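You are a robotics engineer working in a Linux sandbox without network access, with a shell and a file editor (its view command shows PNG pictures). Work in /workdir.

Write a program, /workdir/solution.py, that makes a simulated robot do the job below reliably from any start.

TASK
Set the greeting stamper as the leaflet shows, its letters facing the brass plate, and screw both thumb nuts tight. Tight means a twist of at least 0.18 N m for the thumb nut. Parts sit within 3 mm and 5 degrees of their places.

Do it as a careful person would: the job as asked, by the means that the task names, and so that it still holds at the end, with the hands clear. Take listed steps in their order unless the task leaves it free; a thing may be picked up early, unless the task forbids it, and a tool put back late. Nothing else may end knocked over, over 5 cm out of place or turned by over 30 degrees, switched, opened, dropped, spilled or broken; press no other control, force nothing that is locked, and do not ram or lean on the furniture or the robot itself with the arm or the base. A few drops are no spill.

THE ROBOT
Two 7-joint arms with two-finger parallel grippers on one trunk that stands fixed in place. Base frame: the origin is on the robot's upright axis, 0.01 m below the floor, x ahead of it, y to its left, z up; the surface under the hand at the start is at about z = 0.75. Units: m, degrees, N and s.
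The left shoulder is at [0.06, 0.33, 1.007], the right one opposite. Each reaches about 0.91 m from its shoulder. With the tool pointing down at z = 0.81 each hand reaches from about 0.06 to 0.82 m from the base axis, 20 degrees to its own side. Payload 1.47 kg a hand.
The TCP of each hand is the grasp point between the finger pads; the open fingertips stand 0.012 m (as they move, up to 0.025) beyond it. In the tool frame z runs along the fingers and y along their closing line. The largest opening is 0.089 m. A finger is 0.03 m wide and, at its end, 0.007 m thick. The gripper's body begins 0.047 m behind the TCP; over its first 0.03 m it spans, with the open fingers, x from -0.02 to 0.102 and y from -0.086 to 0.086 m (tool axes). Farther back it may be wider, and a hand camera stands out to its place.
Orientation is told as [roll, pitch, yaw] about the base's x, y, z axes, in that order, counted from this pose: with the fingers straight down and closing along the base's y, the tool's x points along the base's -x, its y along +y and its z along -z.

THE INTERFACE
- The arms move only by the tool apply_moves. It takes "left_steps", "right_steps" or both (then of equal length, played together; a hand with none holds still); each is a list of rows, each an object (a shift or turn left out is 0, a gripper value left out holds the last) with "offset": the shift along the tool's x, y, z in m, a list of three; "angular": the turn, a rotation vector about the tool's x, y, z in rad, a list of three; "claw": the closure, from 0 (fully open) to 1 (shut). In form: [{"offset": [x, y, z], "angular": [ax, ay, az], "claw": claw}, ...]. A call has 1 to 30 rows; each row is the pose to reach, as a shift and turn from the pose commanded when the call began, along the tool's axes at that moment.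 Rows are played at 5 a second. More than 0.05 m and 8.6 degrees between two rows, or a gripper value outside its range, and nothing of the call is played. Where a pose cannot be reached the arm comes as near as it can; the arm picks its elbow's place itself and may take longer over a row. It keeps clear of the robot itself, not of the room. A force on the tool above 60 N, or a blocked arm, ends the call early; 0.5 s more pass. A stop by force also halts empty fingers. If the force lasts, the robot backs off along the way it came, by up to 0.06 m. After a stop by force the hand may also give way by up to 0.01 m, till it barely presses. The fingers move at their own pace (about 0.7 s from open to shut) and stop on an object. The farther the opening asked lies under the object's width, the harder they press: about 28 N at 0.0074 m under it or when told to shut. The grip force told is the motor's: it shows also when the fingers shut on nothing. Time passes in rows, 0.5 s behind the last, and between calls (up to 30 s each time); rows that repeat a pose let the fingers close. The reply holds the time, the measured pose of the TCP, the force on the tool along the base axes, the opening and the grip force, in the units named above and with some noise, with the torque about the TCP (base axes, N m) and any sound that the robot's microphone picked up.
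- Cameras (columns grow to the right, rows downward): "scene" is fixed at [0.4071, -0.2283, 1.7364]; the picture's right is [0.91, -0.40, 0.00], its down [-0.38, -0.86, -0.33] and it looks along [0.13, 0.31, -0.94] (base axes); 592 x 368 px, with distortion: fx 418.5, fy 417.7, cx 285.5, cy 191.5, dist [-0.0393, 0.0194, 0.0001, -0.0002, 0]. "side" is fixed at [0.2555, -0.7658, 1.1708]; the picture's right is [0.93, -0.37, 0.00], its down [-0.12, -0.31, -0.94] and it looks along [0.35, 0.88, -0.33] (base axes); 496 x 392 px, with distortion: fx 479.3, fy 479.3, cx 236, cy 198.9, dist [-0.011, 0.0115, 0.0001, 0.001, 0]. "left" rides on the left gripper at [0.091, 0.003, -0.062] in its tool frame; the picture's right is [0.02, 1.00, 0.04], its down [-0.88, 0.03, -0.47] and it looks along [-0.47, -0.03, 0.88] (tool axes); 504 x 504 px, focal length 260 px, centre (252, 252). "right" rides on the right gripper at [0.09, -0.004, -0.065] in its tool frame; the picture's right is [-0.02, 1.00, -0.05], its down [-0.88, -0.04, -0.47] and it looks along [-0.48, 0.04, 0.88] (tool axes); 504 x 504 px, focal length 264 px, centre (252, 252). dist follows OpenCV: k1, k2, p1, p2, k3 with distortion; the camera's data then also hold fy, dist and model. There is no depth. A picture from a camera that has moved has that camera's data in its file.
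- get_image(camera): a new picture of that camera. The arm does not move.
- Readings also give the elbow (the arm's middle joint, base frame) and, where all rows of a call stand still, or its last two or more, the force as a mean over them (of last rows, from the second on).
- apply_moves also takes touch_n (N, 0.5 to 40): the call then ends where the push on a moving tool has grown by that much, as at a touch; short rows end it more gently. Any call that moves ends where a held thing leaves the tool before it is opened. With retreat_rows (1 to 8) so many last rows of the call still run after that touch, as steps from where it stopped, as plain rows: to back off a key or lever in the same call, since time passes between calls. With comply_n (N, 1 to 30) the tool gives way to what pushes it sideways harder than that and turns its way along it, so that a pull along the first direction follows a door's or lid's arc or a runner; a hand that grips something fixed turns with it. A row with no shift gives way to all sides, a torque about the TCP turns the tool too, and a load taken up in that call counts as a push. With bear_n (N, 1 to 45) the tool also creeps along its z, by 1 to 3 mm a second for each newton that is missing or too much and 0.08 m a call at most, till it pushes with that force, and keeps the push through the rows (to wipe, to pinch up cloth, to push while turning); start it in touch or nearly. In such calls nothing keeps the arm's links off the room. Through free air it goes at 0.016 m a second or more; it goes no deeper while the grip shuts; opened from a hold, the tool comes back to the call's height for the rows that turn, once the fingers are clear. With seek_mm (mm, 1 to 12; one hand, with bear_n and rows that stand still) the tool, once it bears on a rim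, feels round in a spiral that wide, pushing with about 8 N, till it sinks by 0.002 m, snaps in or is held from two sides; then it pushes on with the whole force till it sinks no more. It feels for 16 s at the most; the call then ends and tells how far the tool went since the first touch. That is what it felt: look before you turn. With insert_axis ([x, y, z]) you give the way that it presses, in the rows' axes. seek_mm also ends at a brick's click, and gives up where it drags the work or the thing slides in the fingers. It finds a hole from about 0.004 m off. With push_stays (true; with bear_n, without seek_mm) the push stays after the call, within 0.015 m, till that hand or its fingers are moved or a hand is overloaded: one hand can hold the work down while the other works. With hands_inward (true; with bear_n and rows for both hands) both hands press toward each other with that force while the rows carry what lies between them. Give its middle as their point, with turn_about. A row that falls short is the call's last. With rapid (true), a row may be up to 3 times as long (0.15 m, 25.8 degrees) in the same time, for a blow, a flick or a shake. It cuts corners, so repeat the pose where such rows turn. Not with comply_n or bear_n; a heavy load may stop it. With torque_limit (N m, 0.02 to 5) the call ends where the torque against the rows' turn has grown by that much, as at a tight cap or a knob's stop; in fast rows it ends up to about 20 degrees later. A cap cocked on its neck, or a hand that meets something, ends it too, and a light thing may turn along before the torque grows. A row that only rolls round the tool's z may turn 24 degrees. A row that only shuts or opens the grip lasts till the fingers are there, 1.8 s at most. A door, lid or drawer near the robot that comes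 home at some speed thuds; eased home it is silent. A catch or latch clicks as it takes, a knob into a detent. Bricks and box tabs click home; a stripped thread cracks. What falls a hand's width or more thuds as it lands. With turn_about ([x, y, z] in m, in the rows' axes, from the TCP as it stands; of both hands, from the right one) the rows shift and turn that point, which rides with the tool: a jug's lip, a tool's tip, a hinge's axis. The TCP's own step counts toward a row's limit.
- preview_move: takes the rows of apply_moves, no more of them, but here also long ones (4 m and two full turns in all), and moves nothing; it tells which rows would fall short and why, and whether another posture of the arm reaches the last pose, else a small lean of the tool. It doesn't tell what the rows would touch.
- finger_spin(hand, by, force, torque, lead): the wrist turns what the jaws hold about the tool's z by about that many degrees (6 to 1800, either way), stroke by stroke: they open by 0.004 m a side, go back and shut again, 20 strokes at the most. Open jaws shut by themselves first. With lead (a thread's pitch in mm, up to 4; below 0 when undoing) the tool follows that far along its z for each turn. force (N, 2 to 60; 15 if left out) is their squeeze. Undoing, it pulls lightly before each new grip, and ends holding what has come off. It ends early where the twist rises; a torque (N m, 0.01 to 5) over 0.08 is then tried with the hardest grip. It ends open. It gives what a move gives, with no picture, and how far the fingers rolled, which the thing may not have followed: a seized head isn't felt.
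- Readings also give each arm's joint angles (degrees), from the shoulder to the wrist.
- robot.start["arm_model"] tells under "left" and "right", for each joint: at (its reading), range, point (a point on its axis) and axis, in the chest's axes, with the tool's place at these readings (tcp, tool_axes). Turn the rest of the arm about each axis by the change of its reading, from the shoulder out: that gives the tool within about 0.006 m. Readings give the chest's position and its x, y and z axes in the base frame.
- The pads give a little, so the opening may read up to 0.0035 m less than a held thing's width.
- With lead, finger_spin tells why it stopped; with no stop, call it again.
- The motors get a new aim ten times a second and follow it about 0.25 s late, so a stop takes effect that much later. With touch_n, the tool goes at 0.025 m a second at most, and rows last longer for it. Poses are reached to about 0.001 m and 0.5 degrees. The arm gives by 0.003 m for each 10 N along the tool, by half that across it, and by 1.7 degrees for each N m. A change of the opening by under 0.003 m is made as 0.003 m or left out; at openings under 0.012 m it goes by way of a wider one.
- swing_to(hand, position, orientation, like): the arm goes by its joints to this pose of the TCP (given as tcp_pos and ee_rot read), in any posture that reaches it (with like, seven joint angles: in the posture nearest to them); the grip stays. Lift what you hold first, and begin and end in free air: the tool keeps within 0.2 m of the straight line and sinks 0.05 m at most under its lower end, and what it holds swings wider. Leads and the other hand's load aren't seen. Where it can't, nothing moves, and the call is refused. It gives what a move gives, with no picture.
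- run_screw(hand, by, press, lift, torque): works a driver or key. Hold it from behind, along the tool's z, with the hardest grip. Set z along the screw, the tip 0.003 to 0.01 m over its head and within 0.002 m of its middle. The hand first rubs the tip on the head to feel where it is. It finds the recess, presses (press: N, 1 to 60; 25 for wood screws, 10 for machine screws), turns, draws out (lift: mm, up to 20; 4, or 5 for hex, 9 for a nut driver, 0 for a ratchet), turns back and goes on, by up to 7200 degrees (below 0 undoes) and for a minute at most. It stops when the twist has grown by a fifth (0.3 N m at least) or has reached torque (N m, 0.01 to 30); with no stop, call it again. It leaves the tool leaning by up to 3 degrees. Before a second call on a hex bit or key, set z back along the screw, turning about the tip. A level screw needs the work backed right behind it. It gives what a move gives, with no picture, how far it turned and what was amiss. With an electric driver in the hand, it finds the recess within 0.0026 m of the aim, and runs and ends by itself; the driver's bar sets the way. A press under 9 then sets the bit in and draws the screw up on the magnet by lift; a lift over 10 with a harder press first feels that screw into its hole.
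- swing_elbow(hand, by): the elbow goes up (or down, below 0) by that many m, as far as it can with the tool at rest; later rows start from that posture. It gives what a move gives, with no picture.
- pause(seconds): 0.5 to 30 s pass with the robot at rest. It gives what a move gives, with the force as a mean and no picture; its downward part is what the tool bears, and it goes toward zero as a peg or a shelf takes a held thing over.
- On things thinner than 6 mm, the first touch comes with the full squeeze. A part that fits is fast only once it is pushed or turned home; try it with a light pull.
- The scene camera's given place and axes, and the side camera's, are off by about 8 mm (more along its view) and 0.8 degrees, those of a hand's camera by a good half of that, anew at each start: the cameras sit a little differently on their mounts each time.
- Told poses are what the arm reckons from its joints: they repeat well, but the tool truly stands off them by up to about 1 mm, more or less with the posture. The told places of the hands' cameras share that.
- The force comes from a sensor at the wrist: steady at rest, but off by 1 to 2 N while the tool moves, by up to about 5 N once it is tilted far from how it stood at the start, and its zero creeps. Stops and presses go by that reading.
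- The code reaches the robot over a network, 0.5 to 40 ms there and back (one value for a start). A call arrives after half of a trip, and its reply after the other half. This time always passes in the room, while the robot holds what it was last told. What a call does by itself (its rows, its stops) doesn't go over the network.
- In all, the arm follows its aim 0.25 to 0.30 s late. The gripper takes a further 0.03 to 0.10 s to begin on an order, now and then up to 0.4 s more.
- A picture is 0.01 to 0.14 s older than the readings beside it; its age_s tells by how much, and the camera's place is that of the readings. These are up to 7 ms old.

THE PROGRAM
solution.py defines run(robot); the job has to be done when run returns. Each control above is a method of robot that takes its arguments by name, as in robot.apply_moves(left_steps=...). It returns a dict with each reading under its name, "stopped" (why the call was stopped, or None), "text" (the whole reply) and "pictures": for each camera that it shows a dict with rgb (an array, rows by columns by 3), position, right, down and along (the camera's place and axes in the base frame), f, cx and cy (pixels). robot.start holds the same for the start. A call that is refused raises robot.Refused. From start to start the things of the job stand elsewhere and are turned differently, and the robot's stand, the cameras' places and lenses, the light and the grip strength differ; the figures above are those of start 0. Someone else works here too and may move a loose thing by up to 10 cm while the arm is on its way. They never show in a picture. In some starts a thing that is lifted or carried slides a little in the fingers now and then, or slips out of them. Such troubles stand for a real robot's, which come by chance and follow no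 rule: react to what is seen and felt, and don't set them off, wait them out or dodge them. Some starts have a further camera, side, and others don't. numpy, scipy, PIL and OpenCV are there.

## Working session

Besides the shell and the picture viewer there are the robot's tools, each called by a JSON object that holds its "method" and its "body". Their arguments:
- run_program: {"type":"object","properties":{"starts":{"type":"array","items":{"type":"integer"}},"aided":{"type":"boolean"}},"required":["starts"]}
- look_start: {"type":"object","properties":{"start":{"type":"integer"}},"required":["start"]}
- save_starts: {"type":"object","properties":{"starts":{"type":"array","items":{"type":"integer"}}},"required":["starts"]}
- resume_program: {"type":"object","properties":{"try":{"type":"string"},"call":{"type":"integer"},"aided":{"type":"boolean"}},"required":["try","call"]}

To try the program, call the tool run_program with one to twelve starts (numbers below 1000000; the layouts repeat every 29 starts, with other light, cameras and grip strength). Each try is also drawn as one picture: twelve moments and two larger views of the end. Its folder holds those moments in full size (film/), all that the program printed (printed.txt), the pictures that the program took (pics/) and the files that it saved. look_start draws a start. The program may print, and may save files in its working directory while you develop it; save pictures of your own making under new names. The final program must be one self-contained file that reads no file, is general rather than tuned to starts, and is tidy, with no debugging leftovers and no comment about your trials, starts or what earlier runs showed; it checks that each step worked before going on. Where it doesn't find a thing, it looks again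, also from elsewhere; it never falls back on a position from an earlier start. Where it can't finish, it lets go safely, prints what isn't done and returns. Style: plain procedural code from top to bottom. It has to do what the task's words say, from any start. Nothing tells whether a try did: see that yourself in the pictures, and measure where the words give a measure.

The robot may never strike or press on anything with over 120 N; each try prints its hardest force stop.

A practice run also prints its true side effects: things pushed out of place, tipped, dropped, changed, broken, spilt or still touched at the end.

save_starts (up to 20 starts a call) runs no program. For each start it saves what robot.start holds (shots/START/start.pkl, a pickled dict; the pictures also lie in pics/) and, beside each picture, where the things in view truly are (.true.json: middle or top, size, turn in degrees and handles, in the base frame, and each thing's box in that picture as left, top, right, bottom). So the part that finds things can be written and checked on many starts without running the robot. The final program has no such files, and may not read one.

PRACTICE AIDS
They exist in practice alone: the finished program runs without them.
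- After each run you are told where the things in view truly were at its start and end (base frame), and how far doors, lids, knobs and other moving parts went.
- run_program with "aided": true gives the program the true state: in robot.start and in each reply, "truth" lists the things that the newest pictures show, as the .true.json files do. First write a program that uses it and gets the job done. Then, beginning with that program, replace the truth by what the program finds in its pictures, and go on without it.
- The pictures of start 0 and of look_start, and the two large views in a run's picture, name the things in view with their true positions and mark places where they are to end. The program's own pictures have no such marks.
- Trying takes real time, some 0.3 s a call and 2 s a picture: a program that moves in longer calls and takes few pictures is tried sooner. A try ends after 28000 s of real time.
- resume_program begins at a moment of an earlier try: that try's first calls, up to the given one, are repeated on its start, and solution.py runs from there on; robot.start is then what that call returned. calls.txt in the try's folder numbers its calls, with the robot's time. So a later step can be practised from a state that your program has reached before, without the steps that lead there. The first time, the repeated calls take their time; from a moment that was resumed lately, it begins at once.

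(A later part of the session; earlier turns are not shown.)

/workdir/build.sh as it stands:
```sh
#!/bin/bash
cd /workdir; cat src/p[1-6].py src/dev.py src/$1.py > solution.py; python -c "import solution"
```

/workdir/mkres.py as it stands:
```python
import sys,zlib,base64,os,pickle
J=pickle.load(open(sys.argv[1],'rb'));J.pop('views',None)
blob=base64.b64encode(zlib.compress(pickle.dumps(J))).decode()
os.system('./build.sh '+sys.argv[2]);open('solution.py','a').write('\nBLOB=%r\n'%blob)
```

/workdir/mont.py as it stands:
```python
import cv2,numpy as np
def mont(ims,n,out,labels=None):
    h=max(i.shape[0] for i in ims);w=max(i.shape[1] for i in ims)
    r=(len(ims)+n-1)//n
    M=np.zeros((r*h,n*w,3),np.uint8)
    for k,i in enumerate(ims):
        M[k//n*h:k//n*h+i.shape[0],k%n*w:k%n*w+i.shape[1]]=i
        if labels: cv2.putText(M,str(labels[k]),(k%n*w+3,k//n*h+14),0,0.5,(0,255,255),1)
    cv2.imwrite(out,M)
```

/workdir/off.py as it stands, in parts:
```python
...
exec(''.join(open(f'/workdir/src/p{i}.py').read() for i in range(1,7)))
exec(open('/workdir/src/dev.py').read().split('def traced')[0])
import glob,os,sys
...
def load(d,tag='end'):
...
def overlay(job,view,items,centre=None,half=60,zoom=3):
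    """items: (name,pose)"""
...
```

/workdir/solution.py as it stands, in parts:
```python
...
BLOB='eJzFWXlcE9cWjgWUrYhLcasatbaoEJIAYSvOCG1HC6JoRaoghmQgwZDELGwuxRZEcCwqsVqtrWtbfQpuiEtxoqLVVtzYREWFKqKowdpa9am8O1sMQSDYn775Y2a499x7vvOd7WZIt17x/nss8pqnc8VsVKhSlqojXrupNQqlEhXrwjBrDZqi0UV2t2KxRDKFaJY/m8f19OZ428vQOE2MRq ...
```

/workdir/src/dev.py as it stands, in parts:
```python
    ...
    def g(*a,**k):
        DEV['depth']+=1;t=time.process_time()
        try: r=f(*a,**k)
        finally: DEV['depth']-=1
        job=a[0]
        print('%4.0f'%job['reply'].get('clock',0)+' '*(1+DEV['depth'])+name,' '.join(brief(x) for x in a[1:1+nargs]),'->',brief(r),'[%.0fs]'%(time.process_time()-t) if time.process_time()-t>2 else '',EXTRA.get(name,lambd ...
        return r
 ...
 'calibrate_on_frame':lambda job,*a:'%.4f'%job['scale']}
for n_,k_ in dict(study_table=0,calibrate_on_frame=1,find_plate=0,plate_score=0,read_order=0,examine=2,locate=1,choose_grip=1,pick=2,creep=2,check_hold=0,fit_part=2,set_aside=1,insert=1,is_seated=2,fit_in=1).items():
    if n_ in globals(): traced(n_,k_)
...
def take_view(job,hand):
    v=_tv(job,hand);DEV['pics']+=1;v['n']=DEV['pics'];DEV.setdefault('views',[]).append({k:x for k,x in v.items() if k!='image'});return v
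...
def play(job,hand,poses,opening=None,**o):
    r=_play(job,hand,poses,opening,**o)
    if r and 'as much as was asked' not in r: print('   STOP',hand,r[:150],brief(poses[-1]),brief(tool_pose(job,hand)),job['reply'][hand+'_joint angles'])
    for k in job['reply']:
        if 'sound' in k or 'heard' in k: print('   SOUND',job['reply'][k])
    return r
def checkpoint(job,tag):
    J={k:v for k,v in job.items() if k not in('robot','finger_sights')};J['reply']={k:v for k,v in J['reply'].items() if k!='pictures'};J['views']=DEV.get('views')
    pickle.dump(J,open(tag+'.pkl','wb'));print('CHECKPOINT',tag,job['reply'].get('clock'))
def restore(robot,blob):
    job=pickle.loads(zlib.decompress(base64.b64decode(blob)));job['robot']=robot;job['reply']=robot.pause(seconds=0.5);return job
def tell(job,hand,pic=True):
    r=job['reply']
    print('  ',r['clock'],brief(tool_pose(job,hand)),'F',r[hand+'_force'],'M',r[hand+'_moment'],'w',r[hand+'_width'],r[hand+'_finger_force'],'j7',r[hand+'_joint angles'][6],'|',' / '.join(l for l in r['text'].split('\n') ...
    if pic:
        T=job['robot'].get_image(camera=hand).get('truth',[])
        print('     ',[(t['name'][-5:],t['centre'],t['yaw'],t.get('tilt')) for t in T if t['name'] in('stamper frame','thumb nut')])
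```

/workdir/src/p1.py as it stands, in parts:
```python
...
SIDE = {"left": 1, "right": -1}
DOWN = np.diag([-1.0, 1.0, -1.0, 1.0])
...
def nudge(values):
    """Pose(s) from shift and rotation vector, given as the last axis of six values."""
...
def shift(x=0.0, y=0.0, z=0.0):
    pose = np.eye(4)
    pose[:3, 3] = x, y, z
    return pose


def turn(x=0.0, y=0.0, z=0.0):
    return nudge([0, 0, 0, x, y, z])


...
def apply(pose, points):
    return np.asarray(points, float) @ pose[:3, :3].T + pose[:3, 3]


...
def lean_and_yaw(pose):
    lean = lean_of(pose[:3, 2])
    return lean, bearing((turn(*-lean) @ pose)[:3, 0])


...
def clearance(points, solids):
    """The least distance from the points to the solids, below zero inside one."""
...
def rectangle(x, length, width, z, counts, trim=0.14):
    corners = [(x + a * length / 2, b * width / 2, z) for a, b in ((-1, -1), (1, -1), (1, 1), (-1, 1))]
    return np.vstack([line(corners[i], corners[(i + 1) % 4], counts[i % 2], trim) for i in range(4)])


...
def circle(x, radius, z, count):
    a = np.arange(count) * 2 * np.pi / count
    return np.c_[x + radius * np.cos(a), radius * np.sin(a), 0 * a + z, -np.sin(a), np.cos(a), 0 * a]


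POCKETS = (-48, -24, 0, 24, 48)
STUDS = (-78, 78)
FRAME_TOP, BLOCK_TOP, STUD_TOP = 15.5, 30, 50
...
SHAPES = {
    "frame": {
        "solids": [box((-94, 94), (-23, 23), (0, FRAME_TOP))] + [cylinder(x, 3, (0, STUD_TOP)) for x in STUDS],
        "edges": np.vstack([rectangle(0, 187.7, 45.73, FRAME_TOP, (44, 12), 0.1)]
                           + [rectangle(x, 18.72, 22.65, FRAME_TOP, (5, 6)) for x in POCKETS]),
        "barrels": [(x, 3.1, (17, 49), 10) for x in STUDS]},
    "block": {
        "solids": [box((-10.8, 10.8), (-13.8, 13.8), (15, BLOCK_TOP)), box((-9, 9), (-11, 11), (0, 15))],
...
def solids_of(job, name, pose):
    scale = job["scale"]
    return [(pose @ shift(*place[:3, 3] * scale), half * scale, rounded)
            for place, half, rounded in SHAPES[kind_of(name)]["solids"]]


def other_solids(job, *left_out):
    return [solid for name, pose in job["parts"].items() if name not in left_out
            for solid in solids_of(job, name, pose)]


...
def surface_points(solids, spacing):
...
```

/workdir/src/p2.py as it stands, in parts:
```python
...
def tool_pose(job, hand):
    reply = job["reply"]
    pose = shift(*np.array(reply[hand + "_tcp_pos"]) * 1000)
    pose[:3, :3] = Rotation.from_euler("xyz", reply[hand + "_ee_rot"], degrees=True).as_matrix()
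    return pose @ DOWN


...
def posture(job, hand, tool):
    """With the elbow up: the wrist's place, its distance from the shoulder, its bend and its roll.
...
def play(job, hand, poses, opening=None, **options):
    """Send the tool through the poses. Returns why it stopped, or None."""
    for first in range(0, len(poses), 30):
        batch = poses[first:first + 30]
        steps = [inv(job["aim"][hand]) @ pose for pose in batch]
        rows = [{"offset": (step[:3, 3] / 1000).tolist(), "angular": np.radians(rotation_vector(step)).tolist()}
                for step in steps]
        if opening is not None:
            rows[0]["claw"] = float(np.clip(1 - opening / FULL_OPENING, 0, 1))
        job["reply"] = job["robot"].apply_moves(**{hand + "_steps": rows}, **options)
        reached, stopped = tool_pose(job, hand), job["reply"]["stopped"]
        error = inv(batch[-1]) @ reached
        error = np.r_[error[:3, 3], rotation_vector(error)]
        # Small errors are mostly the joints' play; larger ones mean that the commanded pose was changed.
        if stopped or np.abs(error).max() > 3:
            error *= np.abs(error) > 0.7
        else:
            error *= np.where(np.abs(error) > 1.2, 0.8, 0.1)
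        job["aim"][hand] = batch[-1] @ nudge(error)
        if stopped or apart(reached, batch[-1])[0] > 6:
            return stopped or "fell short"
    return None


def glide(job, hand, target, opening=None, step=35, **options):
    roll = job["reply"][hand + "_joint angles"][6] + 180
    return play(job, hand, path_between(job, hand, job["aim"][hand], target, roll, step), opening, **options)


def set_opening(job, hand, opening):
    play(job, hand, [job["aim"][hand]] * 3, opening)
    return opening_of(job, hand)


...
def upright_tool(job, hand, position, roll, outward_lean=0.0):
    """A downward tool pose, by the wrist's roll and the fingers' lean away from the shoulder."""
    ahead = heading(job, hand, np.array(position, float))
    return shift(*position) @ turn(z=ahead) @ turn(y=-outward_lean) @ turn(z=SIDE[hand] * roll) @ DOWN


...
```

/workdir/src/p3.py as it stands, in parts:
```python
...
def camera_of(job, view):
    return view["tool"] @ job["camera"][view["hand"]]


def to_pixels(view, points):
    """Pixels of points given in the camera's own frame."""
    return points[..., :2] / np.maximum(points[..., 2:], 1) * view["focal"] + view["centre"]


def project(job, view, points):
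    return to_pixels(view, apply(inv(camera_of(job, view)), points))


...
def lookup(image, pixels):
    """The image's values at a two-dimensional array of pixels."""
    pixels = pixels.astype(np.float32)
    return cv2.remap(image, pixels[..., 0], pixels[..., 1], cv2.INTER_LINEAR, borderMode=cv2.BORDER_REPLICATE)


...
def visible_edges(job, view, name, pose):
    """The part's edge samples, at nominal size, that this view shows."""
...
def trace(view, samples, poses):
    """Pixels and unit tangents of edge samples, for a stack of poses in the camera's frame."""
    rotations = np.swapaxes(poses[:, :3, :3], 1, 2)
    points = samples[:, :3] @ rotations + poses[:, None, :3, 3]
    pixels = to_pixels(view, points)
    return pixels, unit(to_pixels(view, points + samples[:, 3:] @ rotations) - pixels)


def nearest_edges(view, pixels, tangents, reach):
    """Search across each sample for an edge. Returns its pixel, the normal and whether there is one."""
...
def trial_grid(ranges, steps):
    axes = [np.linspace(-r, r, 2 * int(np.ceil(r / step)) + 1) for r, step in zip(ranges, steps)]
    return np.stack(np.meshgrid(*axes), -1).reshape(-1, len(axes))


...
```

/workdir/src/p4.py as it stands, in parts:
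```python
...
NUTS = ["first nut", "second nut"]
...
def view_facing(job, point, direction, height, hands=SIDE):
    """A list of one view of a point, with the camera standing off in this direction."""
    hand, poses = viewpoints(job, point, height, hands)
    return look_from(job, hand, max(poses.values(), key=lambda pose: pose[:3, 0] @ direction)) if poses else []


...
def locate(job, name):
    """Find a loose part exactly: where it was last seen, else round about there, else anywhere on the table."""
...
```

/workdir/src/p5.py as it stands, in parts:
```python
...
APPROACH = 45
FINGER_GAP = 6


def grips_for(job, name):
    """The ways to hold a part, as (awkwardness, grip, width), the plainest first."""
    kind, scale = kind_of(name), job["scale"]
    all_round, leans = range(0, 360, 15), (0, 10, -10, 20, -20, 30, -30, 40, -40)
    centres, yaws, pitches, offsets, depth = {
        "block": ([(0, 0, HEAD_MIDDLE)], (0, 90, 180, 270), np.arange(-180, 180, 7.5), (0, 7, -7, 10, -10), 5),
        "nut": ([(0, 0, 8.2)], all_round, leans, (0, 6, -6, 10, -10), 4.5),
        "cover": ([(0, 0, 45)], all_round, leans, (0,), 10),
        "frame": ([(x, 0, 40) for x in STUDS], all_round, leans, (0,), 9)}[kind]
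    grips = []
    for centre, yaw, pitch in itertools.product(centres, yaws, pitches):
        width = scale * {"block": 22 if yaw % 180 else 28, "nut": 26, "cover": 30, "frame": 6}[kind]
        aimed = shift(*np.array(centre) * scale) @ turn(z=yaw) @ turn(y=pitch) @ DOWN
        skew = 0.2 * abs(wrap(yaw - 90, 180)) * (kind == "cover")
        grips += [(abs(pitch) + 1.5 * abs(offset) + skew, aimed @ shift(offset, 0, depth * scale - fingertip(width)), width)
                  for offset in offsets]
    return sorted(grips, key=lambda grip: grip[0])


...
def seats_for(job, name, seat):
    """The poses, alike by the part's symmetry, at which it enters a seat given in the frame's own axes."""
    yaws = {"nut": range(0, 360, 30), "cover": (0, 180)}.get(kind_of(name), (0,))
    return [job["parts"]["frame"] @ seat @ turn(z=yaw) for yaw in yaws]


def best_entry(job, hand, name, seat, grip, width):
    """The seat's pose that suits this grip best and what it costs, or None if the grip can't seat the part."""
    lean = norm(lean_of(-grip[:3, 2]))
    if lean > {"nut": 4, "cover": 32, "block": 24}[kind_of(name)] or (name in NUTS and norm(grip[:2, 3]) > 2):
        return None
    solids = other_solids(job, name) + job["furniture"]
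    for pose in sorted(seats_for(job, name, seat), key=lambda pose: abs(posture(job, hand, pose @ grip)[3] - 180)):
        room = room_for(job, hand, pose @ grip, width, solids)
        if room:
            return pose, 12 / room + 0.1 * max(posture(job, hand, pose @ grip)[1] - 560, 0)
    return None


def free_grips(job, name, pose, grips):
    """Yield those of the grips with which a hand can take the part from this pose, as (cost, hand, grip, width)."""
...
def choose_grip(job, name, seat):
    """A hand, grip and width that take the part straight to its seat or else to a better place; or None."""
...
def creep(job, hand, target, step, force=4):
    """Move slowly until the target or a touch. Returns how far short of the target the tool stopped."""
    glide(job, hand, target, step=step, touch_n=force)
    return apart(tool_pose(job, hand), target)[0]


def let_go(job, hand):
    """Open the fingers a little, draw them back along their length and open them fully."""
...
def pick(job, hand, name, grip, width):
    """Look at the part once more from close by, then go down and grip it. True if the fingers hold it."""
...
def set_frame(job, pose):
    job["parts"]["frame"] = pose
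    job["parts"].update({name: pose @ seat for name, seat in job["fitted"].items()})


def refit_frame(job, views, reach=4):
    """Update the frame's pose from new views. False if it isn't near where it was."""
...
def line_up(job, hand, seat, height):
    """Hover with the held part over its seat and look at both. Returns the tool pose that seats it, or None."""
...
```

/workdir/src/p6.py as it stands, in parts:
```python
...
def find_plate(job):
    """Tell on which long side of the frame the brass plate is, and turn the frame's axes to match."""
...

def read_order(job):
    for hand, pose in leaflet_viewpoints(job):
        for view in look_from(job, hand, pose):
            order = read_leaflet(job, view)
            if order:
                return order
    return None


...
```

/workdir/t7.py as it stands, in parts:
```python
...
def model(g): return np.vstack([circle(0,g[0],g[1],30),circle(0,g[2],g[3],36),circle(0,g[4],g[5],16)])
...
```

```bash
cd /workdir && python - <<'EOF'
s=open('src/p2.py').read()
s=s.replace('''        if stopped or np.abs(error).max() > 3:
            error *= np.abs(error) > 0.7
        else:
            error *= np.where(np.abs(error) > 1.2, 0.8, 0.1)
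        job["aim"][hand] = batch[-1] @ nudge(error)
''','''        if stopped or np.abs(error).max() > 3:
            error *= np.abs(error) > 0.7
        else:
            error *= np.where(np.abs(error) > 1.2, 0.8, 0.1)
        job["aim"][hand] = reached if "bear_n" in options else batch[-1] @ nudge(error)
''')
open('src/p2.py','w').write(s)
s=open('src/dev.py').read()
s=s.replace("in('stamper frame','thumb nut')","in('stamper frame','thumb nut','stamper cover')")
open('src/dev.py','w').write(s)
EOF
cat > src/x3.py <<'EOF'
def run(robot):
    job=restore(robot,BLOB);s=job['scale'];hand='right'
    try:
        job['aim'][hand]=tool_pose(job,hand)
        z=827.5
        for k in range(3):
            set_opening(job,hand,38)
            glide(job,hand,upright_tool(job,hand,(666.3,-197.8,z),45))
            set_opening(job,hand,15)
            tell(job,hand,False)
            for i in range(1 if k<2 else 22):
                a=job['aim'][hand]
                if k<2: play(job,hand,[a]*3+[a@turn(z=d) for d in range(10,231,10)],bear_n=6,torque_limit=0.15)
                else: play(job,hand,[a]*4+[a@turn(z=d) for d in (2,4,6,8,8,8,8)],bear_n=20)
                tell(job,hand,i%3==0)
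                if abs(job['reply']['right_moment'][2])>0.6: break
            z-=0.67
        tell(job,hand)
    finally: checkpoint(job,'end')
EOF
python mkres.py runs/011_start7/end.pkl x3
```

```text
(no output)
```

{"method": "resume_program", "body": {"try": "011_start7", "call": 558, "aided": true}}

```text
start 7: the program ran to its end; ended at 1143 s after 48 calls; force stops 0; side effects: gs nut0 is still touched; picture: runs/014_start7/film.png
truly, at the start (base frame, m): stamper frame middle [0.673, -0.124, 0.779], turned 87.0 degrees; red type block middle [0.512, -0.239, 0.769], turned -118.0 degrees; purple type block middle [0.582, 0.062, 0.769], turned 144.0 degrees; blue type block middle [0.495, -0.163, 0.764], turned 81.0 degrees; orange type block middle [0.498, -0.317, 0.769], turned 125.0 degrees; green type block middle [0.676, 0.062, 0.769], turned -153.0 degrees; stamper cover middle [0.768, -0.14, 0.783], turned -92.0 degrees; thumb nut middle [0.669, -0.277, 0.76], turned 121.0 degrees; thumb nut middle [0.705, -0.472, 0.76], turned -112.0 degrees; stamper parts board middle [0.67, -0.198, 0.75], turned -100.0 degrees
truly, at the end (base frame, m): stamper frame middle [0.697, -0.118, 0.779], turned 74.0 degrees; red type block middle [0.683, -0.166, 0.771], turned 73.0 degrees; purple type block middle [0.69, -0.142, 0.771], turned 73.0 degrees; blue type block middle [0.697, -0.118, 0.771], turned 74.0 degrees; orange type block middle [0.704, -0.094, 0.771], turned 74.0 degrees; green type block middle [0.711, -0.07, 0.771], turned 74.0 degrees; stamper cover middle [0.696, -0.122, 0.823], turned 74.0 degrees; thumb nut middle [0.673, -0.197, 0.803], turned -37.0 degrees; thumb nut middle [0.706, -0.471, 0.76],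 turned -112.0 degrees; stamper parts board middle [0.671, -0.198, 0.75], turned -100.0 degrees; stamper leaflet middle [0.933, -0.247, 0.88], turned -100.0 degrees; painted t-shirt middle [0.73, 0.371, 0.779], its own corners (two of the hem, then the upper outer ends) [[0.809, 0.361, 0.749], [0.736, 0.366, 0.749], [0.7, 0.476, 0.749], [0.77, 0.285, 0.749]], the middle of its top edge [0.652, 0.408, 0.753], 20% lying open
('b nut', [0.706, -0.471, 0.76], -112.0, 0)]
   1112.0 <671.8 -196.6 824.2 v0.6,-1.4 y-121.0> F [-1.1, -0.2, 19.4] M [0.01, 0.0, 0.01] w 0.0267 28.2 j7 -41.4 | 
   1114.8 <672.1 -196.6 824.0 v0.6,-1.1 y-128.7> F [-2.4, -0.7, 20.9] M [0.02, -0.01, 0.01] w 0.0267 28.1 j7 -34.5 | 
   1117.6 <672.1 -196.5 823.9 v0.5,-1.3 y-136.9> F [-1.3, 0.0, 19.6] M [-0.01, -0.01, 0.01] w 0.0267 27.5 j7 -26.9 | 
      [('frame', [0.696, -0.118, 0.779], 73.0, 0), ('cover', [0.696, -0.121, 0.822], 74.0, 5), ('b nut', [0.673, -0.197, 0.803], 35.0, 0), ('b nut', [0.706, -0.471, 0.76], -112.0, 0)]
   1120.4 <672.3 -196.5 823.8 v0.6,-1.2 y-145.0> F [-1.4, 0.2, 19.4] M [0.0, -0.07, 0.01] w 0.0267 27.6 j7 -19.6 | 
   1123.2 <672.3 -196.5 823.7 v0.5,-1.3 y-153.0> F [-1.3, 0.0, 19.8] M [-0.01, -0.04, 0.0] w 0.0267 27.9 j7 -12.2 | 
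   1126.0 <672.4 -196.5 823.6 v0.5,-1.4 y-161.2> F [-1.3, 0.5, 19.6] M [-0.05, -0.04, 0.01] w 0.0267 28.1 j7 -4.7 | 
      [('frame', [0.696, -0.118, 0.779], 74.0, 0), ('cover', [0.696, -0.121, 0.822], 74.0, 6), ('b nut', [0.673, -0.197, 0.803], 11.0, 0), ('b nut', [0.706, -0.471, 0.76], -112.0, 0)]
   1128.8 <672.7 -196.6 823.3 v0.6,-1.3 y-169.1> F [-2.3, 0.0, 21.0] M [-0.02, -0.03, -0.01] w 0.0267 27.9 j7 2.4 | 
   1131.6 <672.7 -196.6 823.2 v0.5,-1.3 y-177.1> F [-1.2, -0.2, 19.4] M [-0.05, -0.11, 0.0] w 0.0267 28.4 j7 9.7 | 
   1134.4 <672.7 -196.6 823.0 v0.4,-1.2 y175.1> F [0.7, 0.3, 18.8] M [-0.1, -0.08, 0.0] w 0.0267 27.4 j7 16.9 | 
      [('frame', [0.696, -0.118, 0.779], 74.0, 0), ('cover', [0.696, -0.121, 0.822], 74.0, 6), ('b nut', [0.673, -0.197, 0.803], -13.0, 0), ('b nut', [0.706, -0.471, 0.76], -112.0, 0)]
   1137.2 <672.7 -196.5 822.9 v0.3,-1.3 y166.9> F [-1.3, 0.4, 19.7] M [-0.05, -0.07, 0.01] w 0.0267 28.0 j7 24.5 | 
   1140.0 <672.6 -196.5 822.8 v0.2,-1.4 y159.1> F [0.9, 0.3, 18.7] M [-0.08, -0.06, 0.0] w 0.0267 28.5 j7 31.6 | 
   1142.8 <672.7 -196.5 822.8 v0.1,-1.2 y150.9> F [-0.1, 0.1, 20.2] M [-0.04, 0.01, -0.02] w 0.0267 28.1 j7 39.1 | 
      [('frame', [0.697, -0.118, 0.779], 74.0, 0), ('cover', [0.696, -0.122, 0.823], 74.0, 6), ('b nut', [0.673, -0.197, 0.803], -37.0, 0), ('b nut', [0.706, -0.471, 0.76], -112.0, 0)]
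   1142.8 <672.7 -196.5 822.8 v0.1,-1.2 y150.9> F [-0.1, 0.1, 20.2] M [-0.04, 0.01, -0.02] w 0.0267 28.1 j7 39.1 | 
      [('frame', [0.697, -0.118, 0.779], 74.0, 0), ('cover', [0.696, -0.122, 0.823], 74.0, 6), ('b nut', [0.673, -0.197, 0.803], -37.0, 0), ('b nut', [0.706, -0.471, 0.76], -112.0, 0)]
CHECKPOINT end 1142.8
```

```bash
cd /workdir && head -24 runs/014_start7/printed.txt | sed -e "s/, ('b nut', \[0.70[56].*//" -e 's/ w 0.*//'; ls runs/014_start7/film
```

```text
   1048.5 <667.1 -197.7 828.0 v-0.1,-0.1 y-32.7> F [0.2, -0.7, 0.3] M [-0.02, -0.08, -0.01]
   1054.2 <666.9 -196.4 827.2 v-0.1,0.1 y97.5> F [-1.4, 0.1, 5.2] M [-0.01, 0.1, 0.01]
      [('frame', [0.692, -0.12, 0.779], 73.0, 0), ('cover', [0.691, -0.12, 0.817], 73.0, 1), ('b nut', [0.667, -0.197, 0.804], 11.0, 0)
   1064.8 <667.1 -198.1 826.7 v0.0,-0.1 y-32.9> F [-0.4, 0.4, -0.3] M [0.03, -0.08, 0.0]
   1070.6 <667.2 -196.8 825.7 v-0.0,0.0 y97.5> F [-3.0, 0.7, 6.2] M [-0.01, 0.1, 0.01]
      [('frame', [0.692, -0.12, 0.779], 72.0, 0), ('cover', [0.692, -0.122, 0.82], 73.0, 4), ('b nut', [0.668, -0.198, 0.803], 141.0, 0)
   1081.2 <667.0 -197.8 826.3 v0.0,-0.1 y-33.0> F [0.0, 0.6, -0.3] M [-0.02, -0.08, 0.0]
   1084.0 <668.2 -197.8 826.1 v0.1,-0.2 y-41.2> F [-9.3, -3.1, 20.2] M [-0.11, 0.14, 0.01]
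      [('frame', [0.693, -0.12, 0.779], 73.0, 0), ('cover', [0.692, -0.122, 0.82], 73.0, 4), ('b nut', [0.669, -0.198, 0.803], 132.0, 0)
   1086.8 <668.9 -197.5 826.1 v0.1,-0.6 y-49.0> F [-6.3, -1.7, 18.9] M [-0.09, 0.13, 0.02]
   1089.6 <669.4 -197.3 826.0 v0.1,-0.9 y-57.0> F [-4.8, -2.0, 19.4] M [-0.11, 0.16, 0.01]
   1092.4 <670.1 -197.0 825.5 v0.1,-0.9 y-64.8> F [-5.2, -2.2, 19.6] M [-0.11, 0.14, 0.02]
      [('frame', [0.695, -0.119, 0.779], 73.0, 0), ('cover', [0.694, -0.121, 0.82], 73.0, 4), ('b nut', [0.671, -0.197, 0.803], 108.0, 0)
   1095.2 <670.6 -196.9 825.1 v0.3,-0.9 y-73.1> F [-3.4, -1.0, 19.8] M [-0.11, 0.08, 0.01]
   1098.0 <670.8 -197.0 825.1 v0.1,-0.9 y-81.1> F [-3.0, -1.1, 19.7] M [-0.04, 0.02, 0.0]
   1100.8 <671.1 -196.9 824.9 v0.1,-0.8 y-88.8> F [-3.0, -1.1, 19.6] M [-0.02, 0.05, 0.02]
      [('frame', [0.695, -0.119, 0.779], 73.0, 0), ('cover', [0.695, -0.121, 0.821], 73.0, 5), ('b nut', [0.672, -0.197, 0.803], 84.0, 0)
   1103.6 <671.4 -196.7 824.7 v0.2,-0.8 y-96.8> F [-3.3, -0.5, 19.3] M [-0.01, 0.0, 0.01]
   1106.4 <671.6 -196.6 824.4 v0.2,-1.0 y-104.9> F [-3.9, -1.4, 21.0] M [0.04, 0.09, 0.01]
   1109.2 <671.8 -196.5 824.3 v0.2,-1.1 y-112.8> F [-2.2, -1.4, 20.2] M [0.02, 0.04, 0.01]
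      [('frame', [0.696, -0.119, 0.779], 73.0, 0), ('cover', [0.695, -0.121, 0.821], 74.0, 5), ('b nut', [0.673, -0.197, 0.803], 59.0, 0)
   1112.0 <671.8 -196.6 824.2 v0.6,-1.4 y-121.0> F [-1.1, -0.2, 19.4] M [0.01, 0.0, 0.01]
   1114.8 <672.1 -196.6 824.0 v0.6,-1.1 y-128.7> F [-2.4, -0.7, 20.9] M [0.02, -0.01, 0.01]
   1117.6 <672.1 -196.5 823.9 v0.5,-1.3 y-136.9> F [-1.3, 0.0, 19.6] M [-0.01, -0.01, 0.01]
00_1035s.png
01_1035s.png
02_1035s.png
03_1092s.png
04_1092s.png
05_1092s.png
06_1092s.png
07_1092s.png
08_1092s.png
09_1143s.png
10_1143s.png
11_1143s.png
```

```bash
cd /workdir
python - <<'EOF'
s=open('src/p1.py').read()
s=s.replace('''                           + [rectangle(x, 18.72, 22.65, FRAME_TOP, (5, 6)) for x in POCKETS]),
        "barrels": [(x, 3.1, (17, 49), 10) for x in STUDS]},''','''                           + [rectangle(x, 18.72, 22.65, FRAME_TOP, (5, 6)) for x in POCKETS]
                           + [circle(x, 2, STUD_TOP, 10) for x in STUDS]),
        "barrels": [(x, 3.1, heights, count) for x in STUDS for heights, count in (((17, 44), 8), ((43.5, 48), 4))]},''')
open('src/p1.py','w').write(s)
s=open('src/p5.py').read()
s=s.replace('''    for pose in sorted(seats_for(job, name, seat), key=lambda pose: abs(posture(job, hand, pose @ grip)[3] - 180)):''',
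'''    roll = WOUND_BACK if name in NUTS else 180
    for pose in sorted(seats_for(job, name, seat), key=lambda pose: abs(posture(job, hand, pose @ grip)[3] - roll)):''')
s=s.replace("FINGER_GAP = 6\n","FINGER_GAP = 6\nWOUND_BACK = 70\n")
s=s.replace('''"nut": ([(0, 0, 8.2)], all_round, leans, (0, 6, -6, 10, -10), 4.5)''','''"nut": ([(0, 0, 8.2)], all_round, leans, (0, 6, -6, 10, -10), 4)''')
s=s.replace('range(0, 360, 30), "cover"','range(0, 360, 10), "cover"')
open('src/p5.py','w').write(s)
EOF
cat > src/x3.py <<'EOF'
def regrip(job,hand,place):
    set_opening(job,hand,38)
    start=upright_tool(job,hand,place,WOUND_BACK)
    back=(lean_and_yaw(start@DOWN)[1]-lean_and_yaw(job['aim'][hand]@DOWN)[1]+40)%360-40
    play(job,hand,[start@turn(z=a) for a in np.linspace(back,0,2+int(abs(back)/22))])
    set_opening(job,hand,14)
def stroke(job,hand,angle,step,**o):
    a=job['aim'][hand]
    return play(job,hand,[a]*3+[a@turn(z=d) for d in np.linspace(0,angle,1+int(np.ceil(angle/step)))],**o)
def run(robot):
    job=restore(robot,BLOB);s=job['scale'];hand='right'
    try:
        job['aim'][hand]=tool_pose(job,hand);job['held']={}
        job['fitted']['first nut']=shift(-78*s,0,43*s);set_frame(job,shift(691,-120.5,752.9)@turn(z=72))
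        let_go(job,hand)
        name='second nut';seat=shift(78*s,0,50*s)
        hand,grip,width=choose_grip(job,name,seat)
        assert pick(job,hand,name,grip,width)
        line_up(job,hand,seat,22)
        tool=line_up(job,hand,seat,5)
        glide(job, hand, shift(z=3) @ tool, step=1)
        creep(job,hand,shift(z=-8)@tool,0.6,4)
        tell(job,hand)
        place=np.r_[tool[:2,3],tool_pose(job,hand)[2,3]]
        for k in range(9):
            stroke(job,hand,216,18,bear_n=6,torque_limit=0.1)
            tell(job,hand,k%2==0)
            if k==8: set_opening(job,hand,38);take_view(job,hand)
            place[2]-=0.6
            regrip(job,hand,place+[0,0,0.7])
        take_view(job,hand)
    finally: checkpoint(job,'end')
EOF
python mkres.py runs/011_start7/end.pkl x3
```

```text
(no output)
```

{"method": "resume_program", "body": {"try": "011_start7", "call": 558, "aided": true}}

```text
start 7: the program crashed; ended at 1058 s after 12 calls; force stops 0; side effects: gs nut1 is still touched; picture: runs/015_start7/film.png
truly, at the start (base frame, m): stamper frame middle [0.673, -0.124, 0.779], turned 87.0 degrees; red type block middle [0.512, -0.239, 0.769], turned -118.0 degrees; purple type block middle [0.582, 0.062, 0.769], turned 144.0 degrees; blue type block middle [0.495, -0.163, 0.764], turned 81.0 degrees; orange type block middle [0.498, -0.317, 0.769], turned 125.0 degrees; green type block middle [0.676, 0.062, 0.769], turned -153.0 degrees; stamper cover middle [0.768, -0.14, 0.783], turned -92.0 degrees; thumb nut middle [0.669, -0.277, 0.76], turned 121.0 degrees; thumb nut middle [0.705, -0.472, 0.76], turned -112.0 degrees; stamper parts board middle [0.67, -0.198, 0.75], turned -100.0 degrees
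truly, at the end (base frame, m): stamper frame middle [0.691, -0.121, 0.779], turned 72.0 degrees; red type block middle [0.675, -0.169, 0.771], turned 72.0 degrees; purple type block middle [0.683, -0.145, 0.771], turned 72.0 degrees; blue type block middle [0.691, -0.121, 0.771], turned 72.0 degrees; orange type block middle [0.699, -0.097, 0.771], turned 72.0 degrees; green type block middle [0.706, -0.073, 0.771], turned 72.0 degrees; stamper cover middle [0.691, -0.12, 0.816], turned 72.0 degrees; thumb nut middle [0.666, -0.199, 0.805], turned -120.0 degrees; thumb nut middle [0.705, -0.471, 0.76], turned -112.0 degrees; stamper parts board middle [0.67, -0.198, 0.75], turned -100.0 degrees; stamper leaflet middle [0.933, -0.247, 0.88], turned -100.0 degrees; painted t-shirt middle [0.73, 0.371, 0.779], its own corners (two of the hem, then the upper outer ends) [[0.809, 0.361, 0.749], [0.736, 0.366, 0.749], [0.7, 0.476, 0.749], [0.77, 0.285, 0.749]], the middle of its top edge [0.652, 0.408, 0.753], 20% lying open
1042 choose_grip second nut -> (right <0.0 0.0 29.0 v-0.0,0.0 y-165.0> 27.11)  
1051  fit_part (view1) second nut -> (<705.5 -471.2 752.9 ^0.0,-0.0 y0.0> 0.85)  
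1056  creep right <705.5 -471.2 781.9 v0.0,-0.0 y-165.0> -> 0.77  <705.4 -470.5 781.6 v-0.0,0.1 y-165.0>[-0.4, 0.0, -0.7]
1058 pick right second nut -> True  (second nut <-0.0 -0.0 28.8 v-0.0,0.0 y-165.0>) w26.7
CHECKPOINT end 1057.6
Traceback (most recent call last):
  File "solution.py", line 1521, in run
    glide(job, hand, shift(z=3) @ tool, step=1)
                     ~~~~~~~~~~~^~~~~~
ValueError: matmul: Input operand 1 does not have enough dimensions (has 0, gufunc core with signature (n?,k),(k,m?)->(n?,m?) requires 1)
```

```bash
cd /workdir && python - <<'EOF'
s=open('src/p6.py').read()
s=s.replace('''def read_order(job):''','''def confirm_frame(job):
    """Make sure of the frame's pose, seeking it anew if it has been moved."""
    frame = job["parts"]["frame"]
    views = view_facing(job, frame[:3, 3], -frame[:3, 1], 130)
    return refit_frame(job, views, 10) or (locate(job, "frame") and find_plate(job))


def stretch_to(job, frame):
    """How far from the nearer shoulder the farthest of the frame's pockets and studs lies."""
    seats = apply(frame, [(x * job["scale"], 0, 0) for x in POCKETS + STUDS])
    return np.min([norm((seats - job["shoulder"][hand])[:, :2], axis=1) for hand in SIDE], 0).max()


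def draw_nearer(job):
    """If the hands can't work upright all over the frame, slide it nearer, by a stud or by the cover's knob."""
    for _ in range(4):
        frame = job["parts"]["frame"]
        if stretch_to(job, frame) < 702:
            return True
        outline, solids = surface_points(solids_of(job, "frame", frame)[:1], 9), other_solids(job, "frame", *job["fitted"])
        ways = sorted(trial_grid((160, 160, 0), (8, 8, 1)),
                      key=lambda way: norm(way) + 3 * max(stretch_to(job, shift(*way) @ frame), 688))
        way = next((way for way in ways if all(clearance(outline + way * t, solids) > 12 * t for t in (1, 0.6, 0.3))), None)
        handle = "cover" if "cover" in job["fitted"] else "frame"
        options = list(free_grips(job, handle, job["parts"][handle], grips_for(job, handle)))
        if way is None or not options:
            return False
        _, hand, grip, width = min(options, key=lambda option: option[0])
        if pick(job, hand, handle, grip, width):
            start = job["aim"][hand]
            creep(job, hand, shift(*way) @ start, 3, force=10)
            frame = job["aim"][hand] @ inv(start) @ frame
            let_go(job, hand)
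            set_frame(job, frame)
        if not confirm_frame(job):
            return False
    return stretch_to(job, job["parts"]["frame"]) < 702


def read_order(job):''')
open('src/p6.py','w').write(s)
s=open('src/x3.py').read()
s=s.replace("        name='second nut'","        assert draw_nearer(job)\n        name='second nut'")
open('src/x3.py','w').write(s)
s=open('src/dev.py').read()
s=s.replace("dict(study_table=0,","dict(study_table=0,draw_nearer=0,confirm_frame=0,")
open('src/dev.py','w').write(s)
EOF
python mkres.py runs/011_start7/end.pkl x3
```

```text
(no output)
```

{"method": "resume_program", "body": {"try": "011_start7", "call": 558, "aided": true}}

```text
start 7: the program ran to its end; ended at 1183 s after 83 calls; force stops 0; side effects: the hand isn't clear of gs cover; picture: runs/016_start7/film.png
truly, at the start (base frame, m): stamper frame middle [0.673, -0.124, 0.779], turned 87.0 degrees; red type block middle [0.512, -0.239, 0.769], turned -118.0 degrees; purple type block middle [0.582, 0.062, 0.769], turned 144.0 degrees; blue type block middle [0.495, -0.163, 0.764], turned 81.0 degrees; orange type block middle [0.498, -0.317, 0.769], turned 125.0 degrees; green type block middle [0.676, 0.062, 0.769], turned -153.0 degrees; stamper cover middle [0.768, -0.14, 0.783], turned -92.0 degrees; thumb nut middle [0.669, -0.277, 0.76], turned 121.0 degrees; thumb nut middle [0.705, -0.472, 0.76], turned -112.0 degrees; stamper parts board middle [0.67, -0.198, 0.75], turned -100.0 degrees
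truly, at the end (base frame, m): stamper frame middle [0.666, -0.134, 0.779], turned 73.0 degrees; red type block middle [0.651, -0.182, 0.771], turned 73.0 degrees; purple type block middle [0.659, -0.158, 0.771], turned 73.0 degrees; blue type block middle [0.666, -0.134, 0.771], turned 73.0 degrees; orange type block middle [0.674, -0.11, 0.771], turned 73.0 degrees; green type block middle [0.681, -0.086, 0.771], turned 73.0 degrees; stamper cover middle [0.666, -0.135, 0.816], turned 73.0 degrees; thumb nut middle [0.642, -0.212, 0.805], turned -120.0 degrees; thumb nut middle [0.671, 0.034, 0.76], turned 71.0 degrees; stamper parts board middle [0.67, -0.198, 0.75], turned -100.0 degrees; stamper leaflet middle [0.933, -0.247, 0.88], turned -100.0 degrees; painted t-shirt middle [0.73, 0.371, 0.779], its own corners (two of the hem, then the upper outer ends) [[0.809, 0.361, 0.749], [0.736, 0.366, 0.749], [0.7, 0.476, 0.749], [0.77, 0.285, 0.749]], the middle of its top edge [0.652, 0.408, 0.753], 20% lying open
64.4> [25.7, 53.2, -3.9, 61.5, 3.1, 64.9, 37.7]
   1137.0 <690.9 -56.8 822.1 v-0.2,-0.6 y164.4> F [-0.4, 0.5, 0.0] M [0.0, -0.03, -0.01] w 0.0136 0.0 j7 37.7 | stopped in row 14 (right hand): the torque grew by the amount asked; the commanded pose is now the measured one
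      [('frame', [0.667, -0.134, 0.779], 73.0, 0), ('cover', [0.667, -0.135, 0.816], 73.0, 0), ('b nut', [0.642, -0.212, 0.805], -120.0, 0), ('b nut', [0.671, 0.034, 0.76], 71.0, 0)]
   STOP right stopped in row 13 (right hand): the torque grew by the amount asked; the commanded pose is now the measured one <687.7 -54.8 831.7 v0.0,-0.0 y97.6> <690.9 -57.1 822.2 v-0.1,-0.5 y166.3> [25.6, 53.3, -3.8, 61.4, 3.0, 65.0, 35.8]
   1147.1 <690.9 -57.1 822.2 v-0.1,-0.5 y166.3> F [-1.0, 0.3, 0.3] M [-0.01, -0.09, -0.01] w 0.0136 0.0 j7 35.8 | stopped in row 13 (right hand): the torque grew by the amount asked; the commanded pose is now the measured one
   STOP right fell short <687.7 -54.7 831.2 v-0.0,-0.0 y97.8> <690.5 -56.6 821.8 v-0.1,-0.5 y97.9> [32.4, 54.2, -15.7, 61.2, 13.5, 65.7, 99.6]
   1157.4 <690.5 -56.6 821.8 v-0.1,-0.5 y97.9> F [-0.2, -1.7, 5.6] M [-0.12, 0.01, 0.05] w 0.0136 0.1 j7 99.6 | 
      [('frame', [0.666, -0.134, 0.779], 73.0, 0), ('cover', [0.666, -0.133, 0.816], 73.0, 0), ('b nut', [0.642, -0.212, 0.805], -120.0, 0), ('b nut', [0.671, 0.034, 0.76], 71.0, 0)]
   STOP right stopped in row 7 (right hand): the torque grew by the amount asked; the commanded pose is now the measured one <685.8 -52.9 826.2 v0.0,0.0 y97.7> <688.2 -53.1 822.2 v0.2,-0.1 y-75.6> [14.0, 54.3, 17.4, 61.3, -15.2, 66.1, -73.9]
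   1165.5 <688.2 -53.1 822.2 v0.2,-0.1 y-75.6> F [-0.8, 0.0, 0.5] M [-0.05, -0.08, -0.01] w 0.0145 0.6 j7 -73.9 | stopped in row 7 (right hand): the torque grew by the amount asked; the commanded pose is now the measured one
   STOP right stopped in row 14 (right hand): the torque grew by the amount asked; the commanded pose is now the measured one <687.6 -54.7 830.0 v0.1,-0.0 y97.7> <689.8 -57.7 822.2 v-0.0,-0.3 y155.1> [26.6, 53.2, -5.6, 61.6, 4.7, 65.2, 46.2]
   1174.3 <689.8 -57.7 822.2 v-0.0,-0.3 y155.1> F [-0.8, 0.4, 0.3] M [0.0, -0.06, -0.01] w 0.0145 0.2 j7 46.2 | stopped in row 14 (right hand): the torque grew by the amount asked; the commanded pose is now the measured one
      [('frame', [0.666, -0.134, 0.779], 73.0, 0), ('cover', [0.666, -0.135, 0.816], 73.0, 0), ('b nut', [0.642, -0.212, 0.805], -120.0, 0), ('b nut', [0.671, 0.034, 0.76], 71.0, 0)]
CHECKPOINT end 1182.9
```

```bash
cd /workdir; head -28 runs/016_start7/printed.txt | cut -c1-230
```

```text
1049   fit_part (view1) cover -> (<690.7 -119.9 786.2 ^0.0,-0.0 y72.0> 0.97)  
1054   creep right <690.7 -119.9 847.1 v0.0,-0.0 y162.0> -> 0.51  <690.8 -119.5 847.3 v-0.0,-0.1 y161.9>[-0.2, 0.1, -0.5]
1056  pick right cover -> True  (cover <-0.0 -0.0 61.1 v-0.0,0.0 y90.0>) w31.3
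1058  creep right <666.7 -135.8 847.1 v-0.0,-0.0 y162.0> -> 1.00  <667.2 -135.1 847.5 v0.1,-0.1 y161.9>[0.5, 1.0, -0.5]
1066   fit_part (view2) frame -> (<668.1 -134.6 753.2 ^0.0,-0.0 y72.2> 0.81)  
1066  confirm_frame  -> True  
1066 draw_nearer  -> True  
1066 choose_grip second nut -> (right <0.0 0.0 29.0 v-0.0,0.0 y-165.0> 27.11)  
1073  fit_part (view3) second nut -> (<705.5 -471.3 752.9 ^0.0,-0.0 y0.0> 0.85)  
1078  creep right <705.5 -471.3 781.9 v0.0,-0.0 y-165.0> -> 0.73  <705.8 -471.0 781.3 v0.0,0.2 y-164.9>[-0.4, 0.2, -0.5]
1079 pick right second nut -> True  (second nut <-0.4 0.1 28.6 v-0.0,0.0 y-165.0>) w26.7
1087  fit_part (view4) second nut -> (<693.4 -56.7 827.2 ^0.0,-0.0 y122.3> 0.90)  
1087  fit_part (view4) second nut -> (<692.4 -55.7 828.1 ^1.3,1.3 y122.3> 0.93)  
1087 check_hold  -> True  <-0.5 0.0 28.6 v-0.0,0.0 y-165.0> w26.7
1087 fit_part (view4) frame -> (<664.2 -132.8 753.5 ^0.0,-0.0 y72.3> 0.57)  
1090  fit_part (view5) second nut -> (<689.0 -55.1 810.4 ^0.1,-0.0 y122.3> 0.93)  
1090  fit_part (view5) second nut -> (<688.2 -54.3 811.2 ^1.2,1.3 y122.3> 0.92)  
1090 check_hold  -> True  <-0.5 -0.0 28.6 v-0.0,0.1 y-165.0> w26.7
1090 fit_part (view5) frame -> (<663.1 -132.5 753.7 ^0.0,-0.0 y72.2> 0.87)  
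1094 creep right <687.6 -54.7 826.4 v-0.0,-0.0 y-42.8> -> 7.68  <687.8 -54.2 834.1 v-0.0,0.0 y-42.7>[-0.4, 0.2, -0.1]
   1094.5 <687.8 -54.2 834.1 v-0.0,0.0 y-42.7> F [-0.4, 0.2, -0.1] M [-0.01, -0.06, 0.0] w 0.0267 27.5 j7 -104.6 | stopped in row 12 (right hand): the force on the tool changed by as much as was asked; the commanded pose now lies 
      [('frame', [0.668, -0.135, 0.779], 72.0, 0), ('cover', [0.667, -0.135, 0.816], 72.0, 0), ('b nut', [0.643, -0.212, 0.805], -120.0, 0), ('b nut', [0.689, -0.055, 0.812], 10.0, 0)]
   1098.3 <689.4 -54.0 834.0 v-0.0,-0.5 y101.3> F [1.1, 0.7, 4.4] M [0.01, -0.12, 0.0] w 0.0267 28.2 j7 97.2 | 
      [('frame', [0.668, -0.135, 0.779], 72.0, 0), ('cover', [0.667, -0.135, 0.816], 72.0, 0), ('b nut', [0.643, -0.213, 0.805], -120.0, 0), ('b nut', [0.69, -0.054, 0.812], 154.0, 0)]
   STOP right stopped in row 13 (right hand): the torque grew by the amount asked; the commanded pose is now the measured one <686.4 -55.8 828.5 v0.0,0.0 y97.7> <688.9 -56.9 821.8 v-0.2,-0.0 y-171.8> [22.9, 53.2, 1.2, 61.3, -1.3, 
   1108.3 <688.9 -56.9 821.8 v-0.2,-0.0 y-171.8> F [-0.4, 0.1, -0.1] M [-0.05, -0.04, 0.0] w 0.0136 0.1 j7 15.9 | stopped in row 13 (right hand): the torque grew by the amount asked; the commanded pose is now the measured one
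   STOP right stopped in row 13 (right hand): the torque grew by the amount asked; the commanded pose is now the measured one <687.5 -54.6 833.6 v0.0,-0.0 y97.7> <690.0 -56.7 822.0 v-0.1,-0.4 y173.6> [24.6, 53.1, -1.8, 61.5, 1.3, 
   1117.7 <690.0 -56.7 822.0 v-0.1,-0.4 y173.6> F [-0.4, 0.3, -0.1] M [0.01, -0.03, -0.01] w 0.0136 0.1 j7 29.4 | stopped in row 13 (right hand): the torque grew by the amount asked; the commanded pose is now the measured one
```

```bash
cd /workdir && cat > t8.py <<'EOF'
from off import *
job,V=load('runs/009_start7','located')
S=np.diag([job['scale']]*3+[1])
def tune(kind,obs,model,g0):
    g0=np.array(g0,float);n=len(g0);x=np.r_[g0,np.zeros(4*len(obs))]
    def pose(x,i): d=x[n+4*i:n+4*i+4];return obs[i][1]@nudge([*d[:3],0,0,d[3]])
    B=SHAPES[kind]['barrels'];SHAPES[kind]['barrels']=[]
    for it in range(4):
        E=model(x);SHAPES[kind]['edges']=E;D=[]
        for i,(views,p) in enumerate(obs):
            for v in views:
                e=visible_edges(job,v,kind,pose(x,i));idx=[np.argmin(norm(E-r,axis=1)) for r in e];C=inv(camera_of(job,v))
                px,t=trace(v,e,(C@pose(x,i)@S)[None]);q,nr,f=nearest_edges(v,px[0],t[0],2)
                D.append((i,v,C,np.array(idx)[f],q[f],nr[f]))
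        def res(x):
            E=model(x);return np.concatenate([((to_pixels(v,apply(C@pose(x,i)@S,E[idx,:3]))-q)*nr).sum(1) for i,v,C,idx,q,nr in D]+[(x[:n]-g0)*1.5])
        x=least_squares(res,x,loss='cauchy',f_scale=.4).x
    print(x[:n],np.median(np.abs(res(x))),len(res(x)),x[n:]);SHAPES[kind]['barrels']=B
F=job['parts']['frame']
base=np.vstack([rectangle(0, 187.7, 45.73, FRAME_TOP, (44, 12), 0.1)]+ [rectangle(x, 18.72, 22.65, FRAME_TOP, (5, 6)) for x in POCKETS])
tune('frame',[([V[i] for i in (11,12,13)],shift(673.4,-123.7,753.4)@turn(z=87.2)),([V[i] for i in (14,15,16,17,18)],F)],
  lambda g:np.vstack([base,rectangle(0,g[0],g[1],g[2],(30,10),.1)]+[circle(k*g[5],g[3],g[4],10) for k in(-1,1)]),[187.7,45.7,0,2,50,78])
base=SHAPES['cover']['edges'].copy()
tune('cover',[([V[31],V[32]],job['parts']['cover'])],lambda g:np.vstack([base,rectangle(0,g[0],g[1],g[2],(30,8),.16)]),[187.65,27.85,0])
job['parts']={'cover':job['parts']['cover']}
mont([overlay(job,V[15],[('frame',F)],centre=apply(F,(70,0,20)),half=60,zoom=3.5),overlay(job,V[32],[('cover',job['parts']['cover'])],centre=apply(job['parts']['cover'],(60,0,20)),half=100,zoom=2.1)],2,'v/a.png')
EOF
python t8.py
```

```text
[187.7   46.37   4.47   1.97  49.72  78.24] 0.22467203373749756 2040 [ 0.02  0.22  0.07  0.04  0.04  0.15  0.02 -0.03]
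[187.65  28.01   0.16] 0.18248380899210975 316 [ 0.02 -0.03  0.   -0.03]
```

View /workdir/v/a.png

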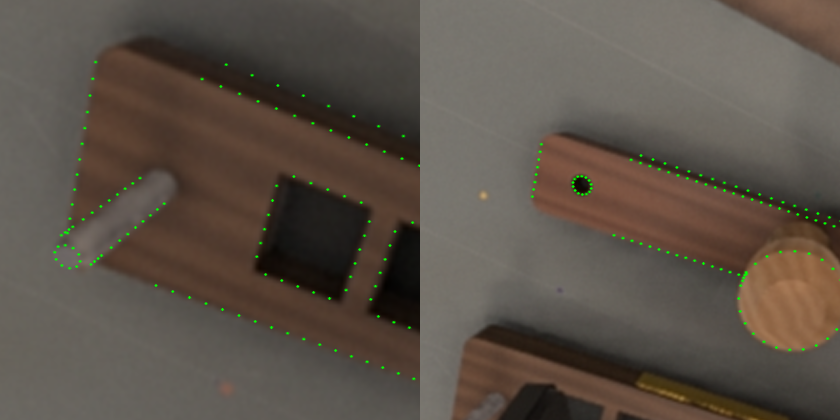

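```bash
cd /workdir && python - <<'EOF'
s=open('t8.py').read()
s=s.replace("rectangle(0,g[0],g[1],g[2],(30,10),.1)]","(lambda r:r[np.abs(rectangle(0,188,46,0,(40,10),.06)[:,0])>34])(rectangle(0,g[0],g[1],g[2],(40,10),.06))]").replace("[187.7,45.7,0,2,50,78]","[187.7,45.7,6,2,50,78]")
open('t8.py','w').write(s)
EOF
python t8.py
```

```text
[187.7   46.16   4.5    1.97  49.72  78.25] 0.23325518019578179 1986 [ 0.03  0.22  0.07  0.04  0.04  0.16  0.01 -0.02]
[187.65  28.01   0.16] 0.18248380899210975 316 [ 0.02 -0.03  0.   -0.03]
```

```bash
cd /workdir && python - <<'EOF'
from off import *
job,V=load('runs/009_start7','located')
F=job['parts']['frame'];ims=[]
for n,F in ((17,F),(18,F),(93,shift(672.2,-117,752.9)@turn(z=86.2))):
    v=V[n];side=np.sign(apply(inv(F),camera_of(job,v)[:3,3])[1])
    x,z=np.meshgrid(np.arange(-100,100,.22),np.arange(20,-8,-.22))
    im=lookup(v['rgb'].astype('f4'),project(job,v,apply(F,np.dstack([x,0*x+side*23,z])*job['scale'])))
    im=np.clip(im*2.2,0,255).astype('u1')[...,::-1].copy()
    for zz in (0,4.5,15.5): im[int((20-zz)/.22),::12]=(0,255,0)
    ims.append(im)
mont(ims,1,'v/a.png')
EOF
```

```text
(no output)
```

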